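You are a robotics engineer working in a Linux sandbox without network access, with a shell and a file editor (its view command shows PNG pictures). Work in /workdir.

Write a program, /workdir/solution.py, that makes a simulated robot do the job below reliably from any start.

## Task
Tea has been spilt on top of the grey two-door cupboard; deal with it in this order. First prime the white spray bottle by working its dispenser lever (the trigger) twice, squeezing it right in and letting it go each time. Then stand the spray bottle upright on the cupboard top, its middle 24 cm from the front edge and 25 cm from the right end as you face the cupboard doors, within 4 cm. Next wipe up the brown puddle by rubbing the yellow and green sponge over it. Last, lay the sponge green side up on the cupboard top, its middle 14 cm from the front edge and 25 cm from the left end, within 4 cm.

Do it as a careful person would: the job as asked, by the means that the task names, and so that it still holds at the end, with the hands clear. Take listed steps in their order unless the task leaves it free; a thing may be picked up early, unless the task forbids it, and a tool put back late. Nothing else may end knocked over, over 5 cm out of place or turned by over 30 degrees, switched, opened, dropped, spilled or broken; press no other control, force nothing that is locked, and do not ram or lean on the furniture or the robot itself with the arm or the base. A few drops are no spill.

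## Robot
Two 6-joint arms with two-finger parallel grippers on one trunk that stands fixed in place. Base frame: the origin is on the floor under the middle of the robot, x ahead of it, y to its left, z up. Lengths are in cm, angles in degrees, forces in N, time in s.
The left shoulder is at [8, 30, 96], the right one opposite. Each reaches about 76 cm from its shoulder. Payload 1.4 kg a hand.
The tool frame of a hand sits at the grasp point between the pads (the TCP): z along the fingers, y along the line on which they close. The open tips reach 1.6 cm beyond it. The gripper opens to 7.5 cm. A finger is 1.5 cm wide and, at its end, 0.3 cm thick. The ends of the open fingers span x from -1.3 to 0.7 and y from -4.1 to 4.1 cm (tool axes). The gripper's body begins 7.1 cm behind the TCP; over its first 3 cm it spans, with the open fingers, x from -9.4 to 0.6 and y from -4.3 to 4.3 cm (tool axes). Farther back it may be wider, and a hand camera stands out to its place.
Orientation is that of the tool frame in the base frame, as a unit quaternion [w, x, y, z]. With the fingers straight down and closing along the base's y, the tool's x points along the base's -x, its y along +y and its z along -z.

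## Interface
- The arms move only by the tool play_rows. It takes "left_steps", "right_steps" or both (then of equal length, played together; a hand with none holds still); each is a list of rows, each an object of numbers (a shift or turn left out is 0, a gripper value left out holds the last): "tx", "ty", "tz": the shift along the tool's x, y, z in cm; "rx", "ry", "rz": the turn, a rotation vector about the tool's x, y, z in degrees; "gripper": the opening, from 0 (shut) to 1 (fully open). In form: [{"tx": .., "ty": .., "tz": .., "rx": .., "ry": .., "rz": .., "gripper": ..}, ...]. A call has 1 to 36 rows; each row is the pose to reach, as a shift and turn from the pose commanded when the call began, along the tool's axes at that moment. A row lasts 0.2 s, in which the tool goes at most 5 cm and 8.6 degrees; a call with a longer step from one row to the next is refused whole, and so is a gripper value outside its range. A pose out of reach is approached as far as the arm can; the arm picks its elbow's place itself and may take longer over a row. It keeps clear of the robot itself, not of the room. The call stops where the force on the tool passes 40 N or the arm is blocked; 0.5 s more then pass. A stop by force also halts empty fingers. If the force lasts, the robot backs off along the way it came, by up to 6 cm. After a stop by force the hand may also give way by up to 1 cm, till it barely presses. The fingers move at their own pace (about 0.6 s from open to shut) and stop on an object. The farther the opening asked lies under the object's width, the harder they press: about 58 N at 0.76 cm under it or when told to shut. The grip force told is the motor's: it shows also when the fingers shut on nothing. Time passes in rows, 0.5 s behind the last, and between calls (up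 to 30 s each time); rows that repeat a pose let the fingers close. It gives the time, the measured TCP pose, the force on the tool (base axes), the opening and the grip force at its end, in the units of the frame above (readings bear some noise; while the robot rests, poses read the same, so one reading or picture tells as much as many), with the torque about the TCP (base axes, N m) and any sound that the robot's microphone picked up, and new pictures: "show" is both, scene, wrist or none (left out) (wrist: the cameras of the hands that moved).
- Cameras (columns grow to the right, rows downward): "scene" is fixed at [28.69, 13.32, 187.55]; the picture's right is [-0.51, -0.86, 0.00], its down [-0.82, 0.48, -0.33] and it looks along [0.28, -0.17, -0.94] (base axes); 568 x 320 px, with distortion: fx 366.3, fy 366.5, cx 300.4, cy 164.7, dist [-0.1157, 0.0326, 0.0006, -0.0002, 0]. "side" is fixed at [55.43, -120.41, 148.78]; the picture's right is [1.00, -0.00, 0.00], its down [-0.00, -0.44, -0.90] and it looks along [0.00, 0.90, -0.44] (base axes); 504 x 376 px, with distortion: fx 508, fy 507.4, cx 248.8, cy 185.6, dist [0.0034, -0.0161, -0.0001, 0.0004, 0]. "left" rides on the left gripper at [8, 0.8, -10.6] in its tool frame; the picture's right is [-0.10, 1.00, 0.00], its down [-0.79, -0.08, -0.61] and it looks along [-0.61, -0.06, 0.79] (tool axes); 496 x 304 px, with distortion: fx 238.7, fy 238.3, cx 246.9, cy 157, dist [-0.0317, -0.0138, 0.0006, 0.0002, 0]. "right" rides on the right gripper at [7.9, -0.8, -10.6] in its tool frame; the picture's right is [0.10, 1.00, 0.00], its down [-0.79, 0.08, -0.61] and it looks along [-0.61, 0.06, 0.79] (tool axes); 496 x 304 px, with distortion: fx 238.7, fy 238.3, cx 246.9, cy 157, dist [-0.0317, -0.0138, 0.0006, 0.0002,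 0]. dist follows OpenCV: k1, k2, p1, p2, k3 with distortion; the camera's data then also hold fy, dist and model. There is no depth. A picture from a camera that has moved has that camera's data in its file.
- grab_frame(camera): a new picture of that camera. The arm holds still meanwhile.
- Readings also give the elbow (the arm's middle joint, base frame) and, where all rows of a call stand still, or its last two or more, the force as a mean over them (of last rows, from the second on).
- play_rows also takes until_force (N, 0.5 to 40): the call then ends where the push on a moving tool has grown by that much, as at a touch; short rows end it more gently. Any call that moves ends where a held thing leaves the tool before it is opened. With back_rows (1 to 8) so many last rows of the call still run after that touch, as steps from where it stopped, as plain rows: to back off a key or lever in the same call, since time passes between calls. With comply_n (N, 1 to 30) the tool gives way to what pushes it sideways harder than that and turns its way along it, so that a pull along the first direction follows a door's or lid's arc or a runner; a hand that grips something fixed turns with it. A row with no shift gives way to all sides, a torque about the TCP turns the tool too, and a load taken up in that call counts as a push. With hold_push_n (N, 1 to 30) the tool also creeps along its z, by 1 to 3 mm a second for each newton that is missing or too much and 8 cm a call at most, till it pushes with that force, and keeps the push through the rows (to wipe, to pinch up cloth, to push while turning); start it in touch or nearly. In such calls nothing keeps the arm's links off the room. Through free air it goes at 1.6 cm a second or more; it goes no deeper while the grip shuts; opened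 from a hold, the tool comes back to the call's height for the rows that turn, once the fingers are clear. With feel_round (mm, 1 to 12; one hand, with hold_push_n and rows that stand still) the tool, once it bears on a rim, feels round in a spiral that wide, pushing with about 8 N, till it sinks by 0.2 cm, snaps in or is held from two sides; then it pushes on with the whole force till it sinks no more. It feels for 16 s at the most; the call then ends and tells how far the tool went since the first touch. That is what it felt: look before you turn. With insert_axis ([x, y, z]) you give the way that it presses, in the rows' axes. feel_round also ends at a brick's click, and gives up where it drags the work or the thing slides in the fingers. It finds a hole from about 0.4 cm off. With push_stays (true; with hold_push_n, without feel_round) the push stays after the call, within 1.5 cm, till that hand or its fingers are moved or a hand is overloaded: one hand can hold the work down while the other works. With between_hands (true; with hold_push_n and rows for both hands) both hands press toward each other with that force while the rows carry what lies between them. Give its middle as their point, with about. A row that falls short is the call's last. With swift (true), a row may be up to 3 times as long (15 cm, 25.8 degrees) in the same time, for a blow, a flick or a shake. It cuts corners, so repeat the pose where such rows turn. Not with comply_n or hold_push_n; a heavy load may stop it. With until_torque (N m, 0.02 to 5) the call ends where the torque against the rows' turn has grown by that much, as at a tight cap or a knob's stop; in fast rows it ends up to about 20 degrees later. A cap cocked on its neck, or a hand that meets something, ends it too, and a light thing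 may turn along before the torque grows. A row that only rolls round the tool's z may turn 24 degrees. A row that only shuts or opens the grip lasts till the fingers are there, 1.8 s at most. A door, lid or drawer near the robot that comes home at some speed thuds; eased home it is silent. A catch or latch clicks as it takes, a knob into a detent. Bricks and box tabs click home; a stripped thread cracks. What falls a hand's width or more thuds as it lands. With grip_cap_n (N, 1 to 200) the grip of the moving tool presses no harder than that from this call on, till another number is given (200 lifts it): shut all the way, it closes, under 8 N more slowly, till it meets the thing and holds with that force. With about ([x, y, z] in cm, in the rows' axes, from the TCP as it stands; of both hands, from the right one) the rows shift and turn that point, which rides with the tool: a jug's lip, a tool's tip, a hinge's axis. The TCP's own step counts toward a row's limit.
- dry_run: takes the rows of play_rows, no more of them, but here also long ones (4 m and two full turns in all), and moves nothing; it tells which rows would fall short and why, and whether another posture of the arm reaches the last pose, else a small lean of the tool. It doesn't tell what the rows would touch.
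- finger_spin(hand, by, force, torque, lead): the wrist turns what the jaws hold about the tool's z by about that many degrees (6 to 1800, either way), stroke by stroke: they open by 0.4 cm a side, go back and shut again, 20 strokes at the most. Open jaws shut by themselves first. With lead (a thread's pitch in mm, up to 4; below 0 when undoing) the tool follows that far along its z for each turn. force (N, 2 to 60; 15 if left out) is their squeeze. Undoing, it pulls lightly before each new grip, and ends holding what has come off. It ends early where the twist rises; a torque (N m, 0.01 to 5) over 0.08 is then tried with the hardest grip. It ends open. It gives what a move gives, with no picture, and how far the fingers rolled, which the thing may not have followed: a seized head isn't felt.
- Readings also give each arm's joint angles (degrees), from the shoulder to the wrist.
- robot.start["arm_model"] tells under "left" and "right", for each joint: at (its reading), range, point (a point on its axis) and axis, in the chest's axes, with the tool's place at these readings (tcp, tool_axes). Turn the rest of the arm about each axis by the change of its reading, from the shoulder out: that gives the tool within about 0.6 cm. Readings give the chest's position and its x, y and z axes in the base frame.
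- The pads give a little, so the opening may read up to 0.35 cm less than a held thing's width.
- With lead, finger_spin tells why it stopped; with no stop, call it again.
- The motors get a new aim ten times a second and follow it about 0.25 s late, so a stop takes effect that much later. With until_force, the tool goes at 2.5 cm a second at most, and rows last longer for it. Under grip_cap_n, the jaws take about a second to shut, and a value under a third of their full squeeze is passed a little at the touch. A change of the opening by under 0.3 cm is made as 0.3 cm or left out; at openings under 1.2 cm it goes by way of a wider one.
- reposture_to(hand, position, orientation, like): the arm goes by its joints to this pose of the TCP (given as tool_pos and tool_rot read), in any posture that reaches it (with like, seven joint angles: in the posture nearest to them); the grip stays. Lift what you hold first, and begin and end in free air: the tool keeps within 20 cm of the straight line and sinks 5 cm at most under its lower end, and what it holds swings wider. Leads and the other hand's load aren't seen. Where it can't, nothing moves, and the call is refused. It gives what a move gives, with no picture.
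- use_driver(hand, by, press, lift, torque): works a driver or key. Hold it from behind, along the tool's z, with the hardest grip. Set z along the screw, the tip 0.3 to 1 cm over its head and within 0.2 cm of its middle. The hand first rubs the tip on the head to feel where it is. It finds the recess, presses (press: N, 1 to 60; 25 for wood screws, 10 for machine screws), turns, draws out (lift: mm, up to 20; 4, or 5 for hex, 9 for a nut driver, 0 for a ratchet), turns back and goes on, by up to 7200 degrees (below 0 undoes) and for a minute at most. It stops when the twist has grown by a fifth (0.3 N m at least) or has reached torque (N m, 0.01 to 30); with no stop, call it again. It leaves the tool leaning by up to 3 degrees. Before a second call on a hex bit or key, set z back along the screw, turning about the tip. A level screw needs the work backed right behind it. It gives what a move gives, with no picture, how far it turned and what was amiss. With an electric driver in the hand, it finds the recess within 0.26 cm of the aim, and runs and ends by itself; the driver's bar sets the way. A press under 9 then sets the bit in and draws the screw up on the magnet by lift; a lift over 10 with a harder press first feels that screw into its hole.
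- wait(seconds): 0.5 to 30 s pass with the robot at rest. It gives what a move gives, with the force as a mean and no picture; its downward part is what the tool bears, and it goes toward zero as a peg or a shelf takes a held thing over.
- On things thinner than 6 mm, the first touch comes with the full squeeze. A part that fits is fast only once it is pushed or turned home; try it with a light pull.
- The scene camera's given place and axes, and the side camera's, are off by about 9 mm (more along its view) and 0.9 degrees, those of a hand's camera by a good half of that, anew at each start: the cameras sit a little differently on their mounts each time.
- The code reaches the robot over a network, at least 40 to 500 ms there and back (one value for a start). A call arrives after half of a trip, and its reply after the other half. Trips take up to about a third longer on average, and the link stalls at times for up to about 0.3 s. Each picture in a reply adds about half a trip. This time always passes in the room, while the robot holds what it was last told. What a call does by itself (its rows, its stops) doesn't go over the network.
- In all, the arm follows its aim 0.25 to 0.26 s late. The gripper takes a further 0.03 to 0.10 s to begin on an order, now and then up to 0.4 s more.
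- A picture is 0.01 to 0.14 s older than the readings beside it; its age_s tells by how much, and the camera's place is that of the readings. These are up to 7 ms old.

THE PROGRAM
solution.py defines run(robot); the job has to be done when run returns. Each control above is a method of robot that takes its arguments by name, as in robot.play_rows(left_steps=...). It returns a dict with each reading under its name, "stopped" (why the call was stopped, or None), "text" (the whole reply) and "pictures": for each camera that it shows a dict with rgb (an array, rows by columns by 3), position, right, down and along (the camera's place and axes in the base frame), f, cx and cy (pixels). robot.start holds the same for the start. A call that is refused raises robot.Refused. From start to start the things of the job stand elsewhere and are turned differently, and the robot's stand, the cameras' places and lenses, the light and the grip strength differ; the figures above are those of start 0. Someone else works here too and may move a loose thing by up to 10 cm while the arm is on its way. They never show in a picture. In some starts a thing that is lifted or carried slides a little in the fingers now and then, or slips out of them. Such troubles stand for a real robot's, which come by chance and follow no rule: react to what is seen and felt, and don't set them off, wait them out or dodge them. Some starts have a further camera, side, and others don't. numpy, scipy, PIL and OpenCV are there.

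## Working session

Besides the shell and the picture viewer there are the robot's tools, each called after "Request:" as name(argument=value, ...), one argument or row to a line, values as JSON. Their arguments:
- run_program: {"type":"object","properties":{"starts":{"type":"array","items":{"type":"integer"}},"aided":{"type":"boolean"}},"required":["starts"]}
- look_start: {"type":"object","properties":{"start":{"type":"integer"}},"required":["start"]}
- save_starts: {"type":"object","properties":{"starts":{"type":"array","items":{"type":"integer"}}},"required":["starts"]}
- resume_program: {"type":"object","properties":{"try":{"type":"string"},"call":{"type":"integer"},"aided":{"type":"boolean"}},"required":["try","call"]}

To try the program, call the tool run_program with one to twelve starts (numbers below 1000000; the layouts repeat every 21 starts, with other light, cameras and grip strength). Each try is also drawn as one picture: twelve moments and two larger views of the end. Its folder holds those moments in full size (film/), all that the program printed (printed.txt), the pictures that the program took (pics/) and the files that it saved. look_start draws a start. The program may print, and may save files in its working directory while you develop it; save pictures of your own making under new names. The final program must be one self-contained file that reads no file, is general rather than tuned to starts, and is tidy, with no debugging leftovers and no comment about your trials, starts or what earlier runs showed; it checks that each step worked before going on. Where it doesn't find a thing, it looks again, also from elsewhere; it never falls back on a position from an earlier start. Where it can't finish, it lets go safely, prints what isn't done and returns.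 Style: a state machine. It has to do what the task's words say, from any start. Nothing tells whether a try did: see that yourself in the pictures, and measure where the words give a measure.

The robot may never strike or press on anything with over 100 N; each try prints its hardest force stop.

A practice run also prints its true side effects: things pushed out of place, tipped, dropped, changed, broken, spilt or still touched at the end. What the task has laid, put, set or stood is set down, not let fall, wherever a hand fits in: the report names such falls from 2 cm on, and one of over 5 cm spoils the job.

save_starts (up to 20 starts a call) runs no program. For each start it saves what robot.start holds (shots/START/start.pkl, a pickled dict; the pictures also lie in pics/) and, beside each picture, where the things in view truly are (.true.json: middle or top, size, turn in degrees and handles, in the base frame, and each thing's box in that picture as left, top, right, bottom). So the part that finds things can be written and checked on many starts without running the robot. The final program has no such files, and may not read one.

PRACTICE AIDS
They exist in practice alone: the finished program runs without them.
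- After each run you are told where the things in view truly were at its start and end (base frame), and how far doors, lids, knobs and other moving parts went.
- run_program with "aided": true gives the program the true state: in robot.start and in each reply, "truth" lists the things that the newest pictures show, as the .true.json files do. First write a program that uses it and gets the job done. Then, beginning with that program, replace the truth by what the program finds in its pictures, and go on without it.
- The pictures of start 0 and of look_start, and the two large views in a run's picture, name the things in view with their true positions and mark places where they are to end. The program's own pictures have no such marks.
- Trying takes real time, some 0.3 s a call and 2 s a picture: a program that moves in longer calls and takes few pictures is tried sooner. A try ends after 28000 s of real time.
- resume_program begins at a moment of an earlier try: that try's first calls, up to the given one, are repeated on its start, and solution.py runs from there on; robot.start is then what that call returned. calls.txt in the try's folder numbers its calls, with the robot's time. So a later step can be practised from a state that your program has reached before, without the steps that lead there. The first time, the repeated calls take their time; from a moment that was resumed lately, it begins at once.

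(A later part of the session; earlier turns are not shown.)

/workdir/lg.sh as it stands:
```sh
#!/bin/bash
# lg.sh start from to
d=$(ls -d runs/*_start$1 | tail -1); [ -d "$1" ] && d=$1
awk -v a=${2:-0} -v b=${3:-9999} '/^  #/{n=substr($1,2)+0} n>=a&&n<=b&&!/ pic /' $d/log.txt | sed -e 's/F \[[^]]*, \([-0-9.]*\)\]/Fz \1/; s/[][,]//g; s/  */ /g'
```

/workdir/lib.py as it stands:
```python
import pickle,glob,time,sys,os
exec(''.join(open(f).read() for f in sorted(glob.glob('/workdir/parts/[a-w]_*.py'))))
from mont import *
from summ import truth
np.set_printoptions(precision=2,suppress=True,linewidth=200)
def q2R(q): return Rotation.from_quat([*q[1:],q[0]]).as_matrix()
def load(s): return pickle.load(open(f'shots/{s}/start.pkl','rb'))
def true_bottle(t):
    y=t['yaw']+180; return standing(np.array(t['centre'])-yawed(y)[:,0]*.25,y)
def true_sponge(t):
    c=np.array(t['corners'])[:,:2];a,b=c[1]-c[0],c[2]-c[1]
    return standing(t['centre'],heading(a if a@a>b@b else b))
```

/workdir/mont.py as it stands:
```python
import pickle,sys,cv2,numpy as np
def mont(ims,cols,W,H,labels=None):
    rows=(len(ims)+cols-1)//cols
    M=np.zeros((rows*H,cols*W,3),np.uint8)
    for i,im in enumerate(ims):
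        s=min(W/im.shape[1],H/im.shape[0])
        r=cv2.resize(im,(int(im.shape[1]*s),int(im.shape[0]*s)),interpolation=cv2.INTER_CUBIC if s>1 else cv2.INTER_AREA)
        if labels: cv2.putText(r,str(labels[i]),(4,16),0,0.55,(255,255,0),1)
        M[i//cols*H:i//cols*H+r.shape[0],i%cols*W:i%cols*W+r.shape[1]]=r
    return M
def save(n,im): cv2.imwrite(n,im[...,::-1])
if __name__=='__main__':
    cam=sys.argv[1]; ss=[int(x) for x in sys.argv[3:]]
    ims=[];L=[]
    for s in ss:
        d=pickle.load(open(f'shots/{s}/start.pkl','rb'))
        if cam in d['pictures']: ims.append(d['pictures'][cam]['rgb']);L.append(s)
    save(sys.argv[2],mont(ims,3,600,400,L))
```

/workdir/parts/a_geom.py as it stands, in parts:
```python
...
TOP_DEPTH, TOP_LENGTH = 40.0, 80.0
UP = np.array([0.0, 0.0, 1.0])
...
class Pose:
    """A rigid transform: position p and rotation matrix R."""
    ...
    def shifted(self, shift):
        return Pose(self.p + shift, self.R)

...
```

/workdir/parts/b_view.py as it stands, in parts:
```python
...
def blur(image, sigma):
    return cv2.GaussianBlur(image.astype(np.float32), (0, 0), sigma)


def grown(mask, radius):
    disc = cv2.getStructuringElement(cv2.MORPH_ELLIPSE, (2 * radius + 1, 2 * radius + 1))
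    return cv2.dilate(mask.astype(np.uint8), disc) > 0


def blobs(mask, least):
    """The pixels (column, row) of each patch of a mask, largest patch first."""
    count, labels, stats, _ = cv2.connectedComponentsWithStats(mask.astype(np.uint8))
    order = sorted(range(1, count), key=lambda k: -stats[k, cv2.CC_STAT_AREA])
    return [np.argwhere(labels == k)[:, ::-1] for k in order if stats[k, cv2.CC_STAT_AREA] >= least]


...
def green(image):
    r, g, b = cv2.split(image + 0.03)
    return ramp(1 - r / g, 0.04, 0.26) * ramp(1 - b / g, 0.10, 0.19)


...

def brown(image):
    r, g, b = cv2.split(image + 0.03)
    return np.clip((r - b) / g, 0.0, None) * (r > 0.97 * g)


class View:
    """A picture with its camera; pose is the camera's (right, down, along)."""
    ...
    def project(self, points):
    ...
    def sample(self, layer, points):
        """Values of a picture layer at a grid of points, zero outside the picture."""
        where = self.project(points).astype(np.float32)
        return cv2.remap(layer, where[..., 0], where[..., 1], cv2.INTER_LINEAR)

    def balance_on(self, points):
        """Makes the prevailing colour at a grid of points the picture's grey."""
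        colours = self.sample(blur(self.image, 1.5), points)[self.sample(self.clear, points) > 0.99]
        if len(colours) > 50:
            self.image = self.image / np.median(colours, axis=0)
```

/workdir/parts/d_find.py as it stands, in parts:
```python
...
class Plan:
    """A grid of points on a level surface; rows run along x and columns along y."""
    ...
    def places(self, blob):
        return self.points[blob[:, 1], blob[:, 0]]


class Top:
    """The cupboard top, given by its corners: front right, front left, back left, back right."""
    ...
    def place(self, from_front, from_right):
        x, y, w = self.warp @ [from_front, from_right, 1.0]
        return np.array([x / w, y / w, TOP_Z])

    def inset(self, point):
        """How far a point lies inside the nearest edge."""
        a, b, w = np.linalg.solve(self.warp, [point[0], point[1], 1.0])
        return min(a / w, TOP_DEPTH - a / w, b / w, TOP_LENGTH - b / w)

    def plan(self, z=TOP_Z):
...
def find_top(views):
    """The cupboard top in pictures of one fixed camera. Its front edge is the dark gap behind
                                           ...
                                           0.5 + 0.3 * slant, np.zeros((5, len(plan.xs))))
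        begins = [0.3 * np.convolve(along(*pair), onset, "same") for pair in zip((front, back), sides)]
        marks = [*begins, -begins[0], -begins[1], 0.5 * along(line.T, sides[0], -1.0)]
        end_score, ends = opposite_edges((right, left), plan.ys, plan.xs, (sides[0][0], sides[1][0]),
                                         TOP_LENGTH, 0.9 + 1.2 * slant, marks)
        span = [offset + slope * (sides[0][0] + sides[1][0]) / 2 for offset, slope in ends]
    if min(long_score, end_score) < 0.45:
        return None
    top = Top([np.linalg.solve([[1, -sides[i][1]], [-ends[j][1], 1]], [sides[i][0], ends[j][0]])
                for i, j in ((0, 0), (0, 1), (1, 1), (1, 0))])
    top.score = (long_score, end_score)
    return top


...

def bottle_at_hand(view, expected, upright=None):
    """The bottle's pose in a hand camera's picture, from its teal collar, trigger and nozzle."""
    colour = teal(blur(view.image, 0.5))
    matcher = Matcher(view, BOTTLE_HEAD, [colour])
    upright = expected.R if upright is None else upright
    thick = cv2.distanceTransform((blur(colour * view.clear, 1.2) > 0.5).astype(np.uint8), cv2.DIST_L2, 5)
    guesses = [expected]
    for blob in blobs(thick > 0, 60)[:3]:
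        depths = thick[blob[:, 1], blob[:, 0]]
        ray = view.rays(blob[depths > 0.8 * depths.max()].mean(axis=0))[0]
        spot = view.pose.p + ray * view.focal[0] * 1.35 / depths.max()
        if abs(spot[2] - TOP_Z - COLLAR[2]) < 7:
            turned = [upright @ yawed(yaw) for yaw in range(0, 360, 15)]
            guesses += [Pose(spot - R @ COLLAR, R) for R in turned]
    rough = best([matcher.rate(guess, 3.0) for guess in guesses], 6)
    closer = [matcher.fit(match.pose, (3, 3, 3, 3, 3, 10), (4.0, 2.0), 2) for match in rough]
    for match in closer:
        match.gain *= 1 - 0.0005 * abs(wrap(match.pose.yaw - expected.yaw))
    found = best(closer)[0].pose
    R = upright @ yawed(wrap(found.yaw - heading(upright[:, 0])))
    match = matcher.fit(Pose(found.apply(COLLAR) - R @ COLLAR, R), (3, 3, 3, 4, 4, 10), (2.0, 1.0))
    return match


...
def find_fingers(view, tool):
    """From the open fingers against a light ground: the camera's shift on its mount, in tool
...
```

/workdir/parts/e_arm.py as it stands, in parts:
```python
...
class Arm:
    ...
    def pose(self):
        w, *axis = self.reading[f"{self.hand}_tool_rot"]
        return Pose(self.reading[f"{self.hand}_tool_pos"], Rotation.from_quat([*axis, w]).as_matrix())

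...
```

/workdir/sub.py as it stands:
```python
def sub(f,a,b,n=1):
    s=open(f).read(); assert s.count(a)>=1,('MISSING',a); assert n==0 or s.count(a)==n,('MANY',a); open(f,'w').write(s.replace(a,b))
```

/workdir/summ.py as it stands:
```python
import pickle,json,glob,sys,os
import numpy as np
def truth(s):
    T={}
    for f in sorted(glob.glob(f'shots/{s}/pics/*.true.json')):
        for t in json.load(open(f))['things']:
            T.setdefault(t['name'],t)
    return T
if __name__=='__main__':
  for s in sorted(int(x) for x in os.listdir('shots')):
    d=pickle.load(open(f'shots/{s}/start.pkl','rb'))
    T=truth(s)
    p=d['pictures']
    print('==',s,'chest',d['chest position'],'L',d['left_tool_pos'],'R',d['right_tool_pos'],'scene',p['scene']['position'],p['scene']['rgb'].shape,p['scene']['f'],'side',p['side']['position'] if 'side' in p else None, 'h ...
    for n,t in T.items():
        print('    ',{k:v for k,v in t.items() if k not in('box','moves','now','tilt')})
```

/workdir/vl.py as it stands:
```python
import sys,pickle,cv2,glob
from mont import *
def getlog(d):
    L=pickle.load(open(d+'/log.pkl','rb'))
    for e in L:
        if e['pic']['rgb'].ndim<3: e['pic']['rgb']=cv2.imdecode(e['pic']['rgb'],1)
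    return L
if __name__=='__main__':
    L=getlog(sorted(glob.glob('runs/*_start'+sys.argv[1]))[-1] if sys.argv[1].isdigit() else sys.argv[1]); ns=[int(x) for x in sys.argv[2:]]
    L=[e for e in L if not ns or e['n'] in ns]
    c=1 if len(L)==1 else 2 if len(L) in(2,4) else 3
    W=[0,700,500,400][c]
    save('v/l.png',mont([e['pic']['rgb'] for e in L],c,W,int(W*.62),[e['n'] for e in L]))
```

View /workdir/v/l.png

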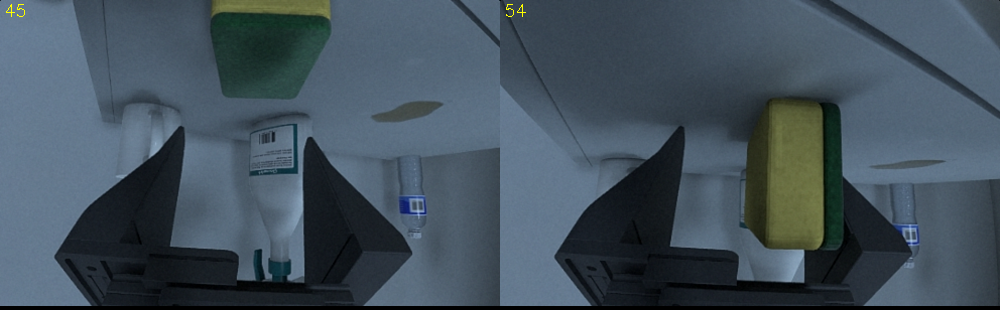

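```bash
cd /workdir
python - <<'E'
from sub import sub
f='/workdir/parts/d_find.py'
sub(f,'''    top = Top([np.linalg.solve([[1, -sides[i][1]], [-ends[j][1], 1]], [sides[i][0], ends[j][0]])
                for i, j in ((0, 0), (0, 1), (1, 1), (1, 0))])
    top.score = (long_score, end_score)
    return top
''','''    return Top([np.linalg.solve([[1, -sides[i][1]], [-ends[j][1], 1]], [sides[i][0], ends[j][0]])
                for i, j in ((0, 0), (0, 1), (1, 1), (1, 0))])
''')
sub(f,'''    def inset(self, point):
        """How far a point lies inside the nearest edge."""
        a, b, w = np.linalg.solve(self.warp, [point[0], point[1], 1.0])
        return min(a / w, TOP_DEPTH - a / w, b / w, TOP_LENGTH - b / w)
''','''    def inset(self, points):
        """How far points lie inside the nearest edge."""
        own = (np.multiply(points, [1, 1, 0]) + UP) @ np.linalg.inv(self.warp).T
        own = own[..., :2] / own[..., 2:]
        return np.minimum(own, [TOP_DEPTH, TOP_LENGTH] - own).min(axis=-1)
''')
sub(f,'''def bottle_at_hand(''','''def find_tea(view, top):
    """The patches of tea on the cupboard top, largest first, each as points a cell apart."""
    image = blur(view.image, 1.0)
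    r, g, b = cv2.split(image + 0.03)
    sponge = (green(image) > 0.5) | (b < 0.6 * g)
    bare = ~grown(sponge | (g < 0.3), 3) * view.clear
    plan = top.plan()
    bare = (view.sample(bare, plan.points) > 0.99) & (top.inset(plan.points) > 2.0)
    tint = view.sample((r - b) / g, plan.points)
    ground = bare & (tint < 0.08)
    tint = (tint - blur(tint * ground, 20) / (blur(ground, 20) + 1e-3)) * bare
    return [plan.places(blob) for blob in blobs(tint > 0.09, 4)
            if tint[blob[:, 1], blob[:, 0]].max() > 0.14]


def bottle_at_hand(''')
f='/workdir/parts/b_view.py'
sub(f,'''def brown(image):
    r, g, b = cv2.split(image + 0.03)
    return np.clip((r - b) / g, 0.0, None) * (r > 0.97 * g)


''','')
E
python - <<'E'
from lib import *
from vl import getlog
for s in sorted(int(x) for x in os.listdir('shots')):
    d=load(s);v=View(d['pictures']['scene']);v.balance_on(Plan((55,-35),(90,35),cell=1).points);top=find_top([v])
    P=find_tea(v,top);c=top.place(20,40)
    print(s,*['%.0f@%.0f,%.0f'%(len(p)/16,*(p.mean(0)-c)[:2]) for p in P[:4]],end=' | ')
print()
for s in (12,13):
    c=np.array(truth(s)['supply cupboard top']['top']);top=Top(c[:2]+[[-20,-40],[-20,40],[20,40],[20,-40]]);cal=None
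    for e in getlog(f'runs/009_start{s}'):
        if e['cam']=='left':
            v=View(e['pic']);tool=Pose(e['read']['left_tool_pos'],q2R(e['read']['left_tool_rot']))
            if cal is None: cal=find_fingers(v,tool);continue
            v.pose=v.pose.shifted(tool.R@cal[0]);v.clear=cal[1];v.balance_on(top.plan().points)
            print(s,e['n'],*['%.1f@%.1f,%.1f'%(len(p)/16,*(p.mean(0)-c)[:2]) for p in find_tea(v,top)[:6]])
E
```

```text
0 49@-7,-2 2@-14,-19 1@-15,-23 1@-13,16 | 1 48@-7,-2 1@-6,17 | 2 49@-7,-2 1@-10,14 | 3 49@-7,-2 1@-14,-14 | 4 49@-7,-2 | 5 47@-7,-2 1@-14,12 0@-15,-11 | 6 49@-7,-2 | 7 47@-7,-1 0@-12,-16 | 8 49@-7,-2 | 9 48@-7,-2 2@-14,-23 1@-11,15 1@-13,-17 | 10 49@-7,-2 1@-11,14 | 11 24@-5,-3 3@-6,-27 1@-8,-24 1@-16,-24 | 12 51@-7,-2 | 13 51@-7,-2 | 14 47@-7,-2 | 15 50@-7,-2 3@-4,-31 2@-11,-29 0@-9,-32 | 16 49@-7,-2 2@-11,15 | 17 49@-7,-2 | 18 49@-7,-2 | 19 50@-7,-2 1@-16,-23 1@-16,-26 | 21 50@-7,-2 | 22 50@-7,-2 1@-5,18 | 23 48@-7,-2 1@-10,13 | 24 49@-7,-2 | 25 46@-7,-2 | 26 48@-7,1 | 27 50@-7,-2 | 28 35@-6,-1 3@-12,-13 | 29 48@-7,-2 1@-12,15 | 30 16@-5,-2 1@-13,-25 | 31 49@-7,-2 1@-11,15 | 32 50@-7,-2 4@-14,-29 1@-7,-29 | 33 50@-7,-3 | 34 48@-7,-2 | 35 47@-7,-2 | 36 49@-7,-2 | 37 48@-7,-2 1@-11,15 | 38 49@-7,-2 | 39 49@-7,-2 | 40 49@-7,-2 | 42 50@-7,-2 1@-4,-21 | 43 50@-7,-2 | 44 52@-7,-2 | 45 49@-7,-2 1@-11,14 | 46 52@-7,-2 49@14,29 30@-13,-18 6@18,24 | 47 49@-7,-2 1@-14,12 0@-14,-10 | 48 48@-7,-2 | 49 47@-7,-2 | 50 49@-7,-2 2@-12,16 | 51 53@-7,-2 47@14,33 | 52 58@-7,-3 10@17,33 6@-18,-5 4@-17,-25 | 53 1@-7,-29 | 54 48@-7,-3 | 55 49@-7,-2 | 56 49@-7,-2 | 57 47@-7,-2 | 58 50@-7,-2 2@-12,16 | 59 48@-7,-2 0@-15,-24 0@-11,-24 | 60 48@-7,-2 | 61 46@-7,-2 | 
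12 54 43.7@-8.5,-1.7 11.3@10.7,-16.2
12 65 10.2@10.9,-16.7 0.6@-12.9,-2.0
12 75 11.9@10.9,-16.0 0.3@-13.7,-28.5
12 85 9.4@11.1,-16.1 0.3@8.6,-20.2
13 60 47.8@-7.7,-2.4 4.8@14.7,-19.0
13 71 49.5@-7.7,-2.4 4.1@14.6,-19.0
13 81 48.9@-7.7,-2.4 35.7@7.7,-21.3 5.0@14.5,-18.8
13 91 49.6@-7.7,-2.4 43.4@10.0,-23.5 4.6@14.4,-18.8
```

```bash
cd /workdir && python - <<'E'
from lib import *
ims=[]
for s in (46,51,52,53):
    d=load(s);v=View(d['pictures']['scene']);v.balance_on(Plan((55,-35),(90,35),cell=1).points);top=find_top([v])
    im=np.clip(v.image*140,0,255).astype(np.uint8)
    for p in find_tea(v,top):
        px=v.project(p); print(s,len(p)/16,np.median(v.sample(v.image,p[None])[0],0))
        cv2.polylines(im,[cv2.convexHull(px.astype(np.int32))],True,(255,0,0))
    ims.append(im)
save('v/l.png',mont(ims,2,480,300))
C=[]
for s in range(20):
    d=load(s);v=View(d['pictures']['scene']);v.balance_on(Plan((55,-35),(90,35),cell=1).points);top=find_top([v])
    r,g,b=np.median(v.sample(v.image,find_tea(v,top)[0][None])[0],0);C.append([r/g,g,b/g])
print(np.min(C,0),np.max(C,0))
E
```

```text
46 51.6875 [0.82 0.74 0.58]
46 48.625 [0.94 0.95 0.95]
46 30.3125 [1.27 1.23 1.19]
46 6.5 [0.78 0.81 0.82]
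46 3.5 [0.82 0.79 0.69]
51 52.6875 [0.83 0.75 0.59]
51 47.125 [0.85 0.86 0.87]
52 57.875 [0.84 0.76 0.59]
52 10.25 [0.88 0.89 0.89]
52 5.5625 [1.13 1.14 1.12]
52 3.75 [1.42 1.33 1.15]
53 0.9375 [0.66 0.62 0.54]
[1.07 0.72 0.78] [1.11 0.8  0.85]
```

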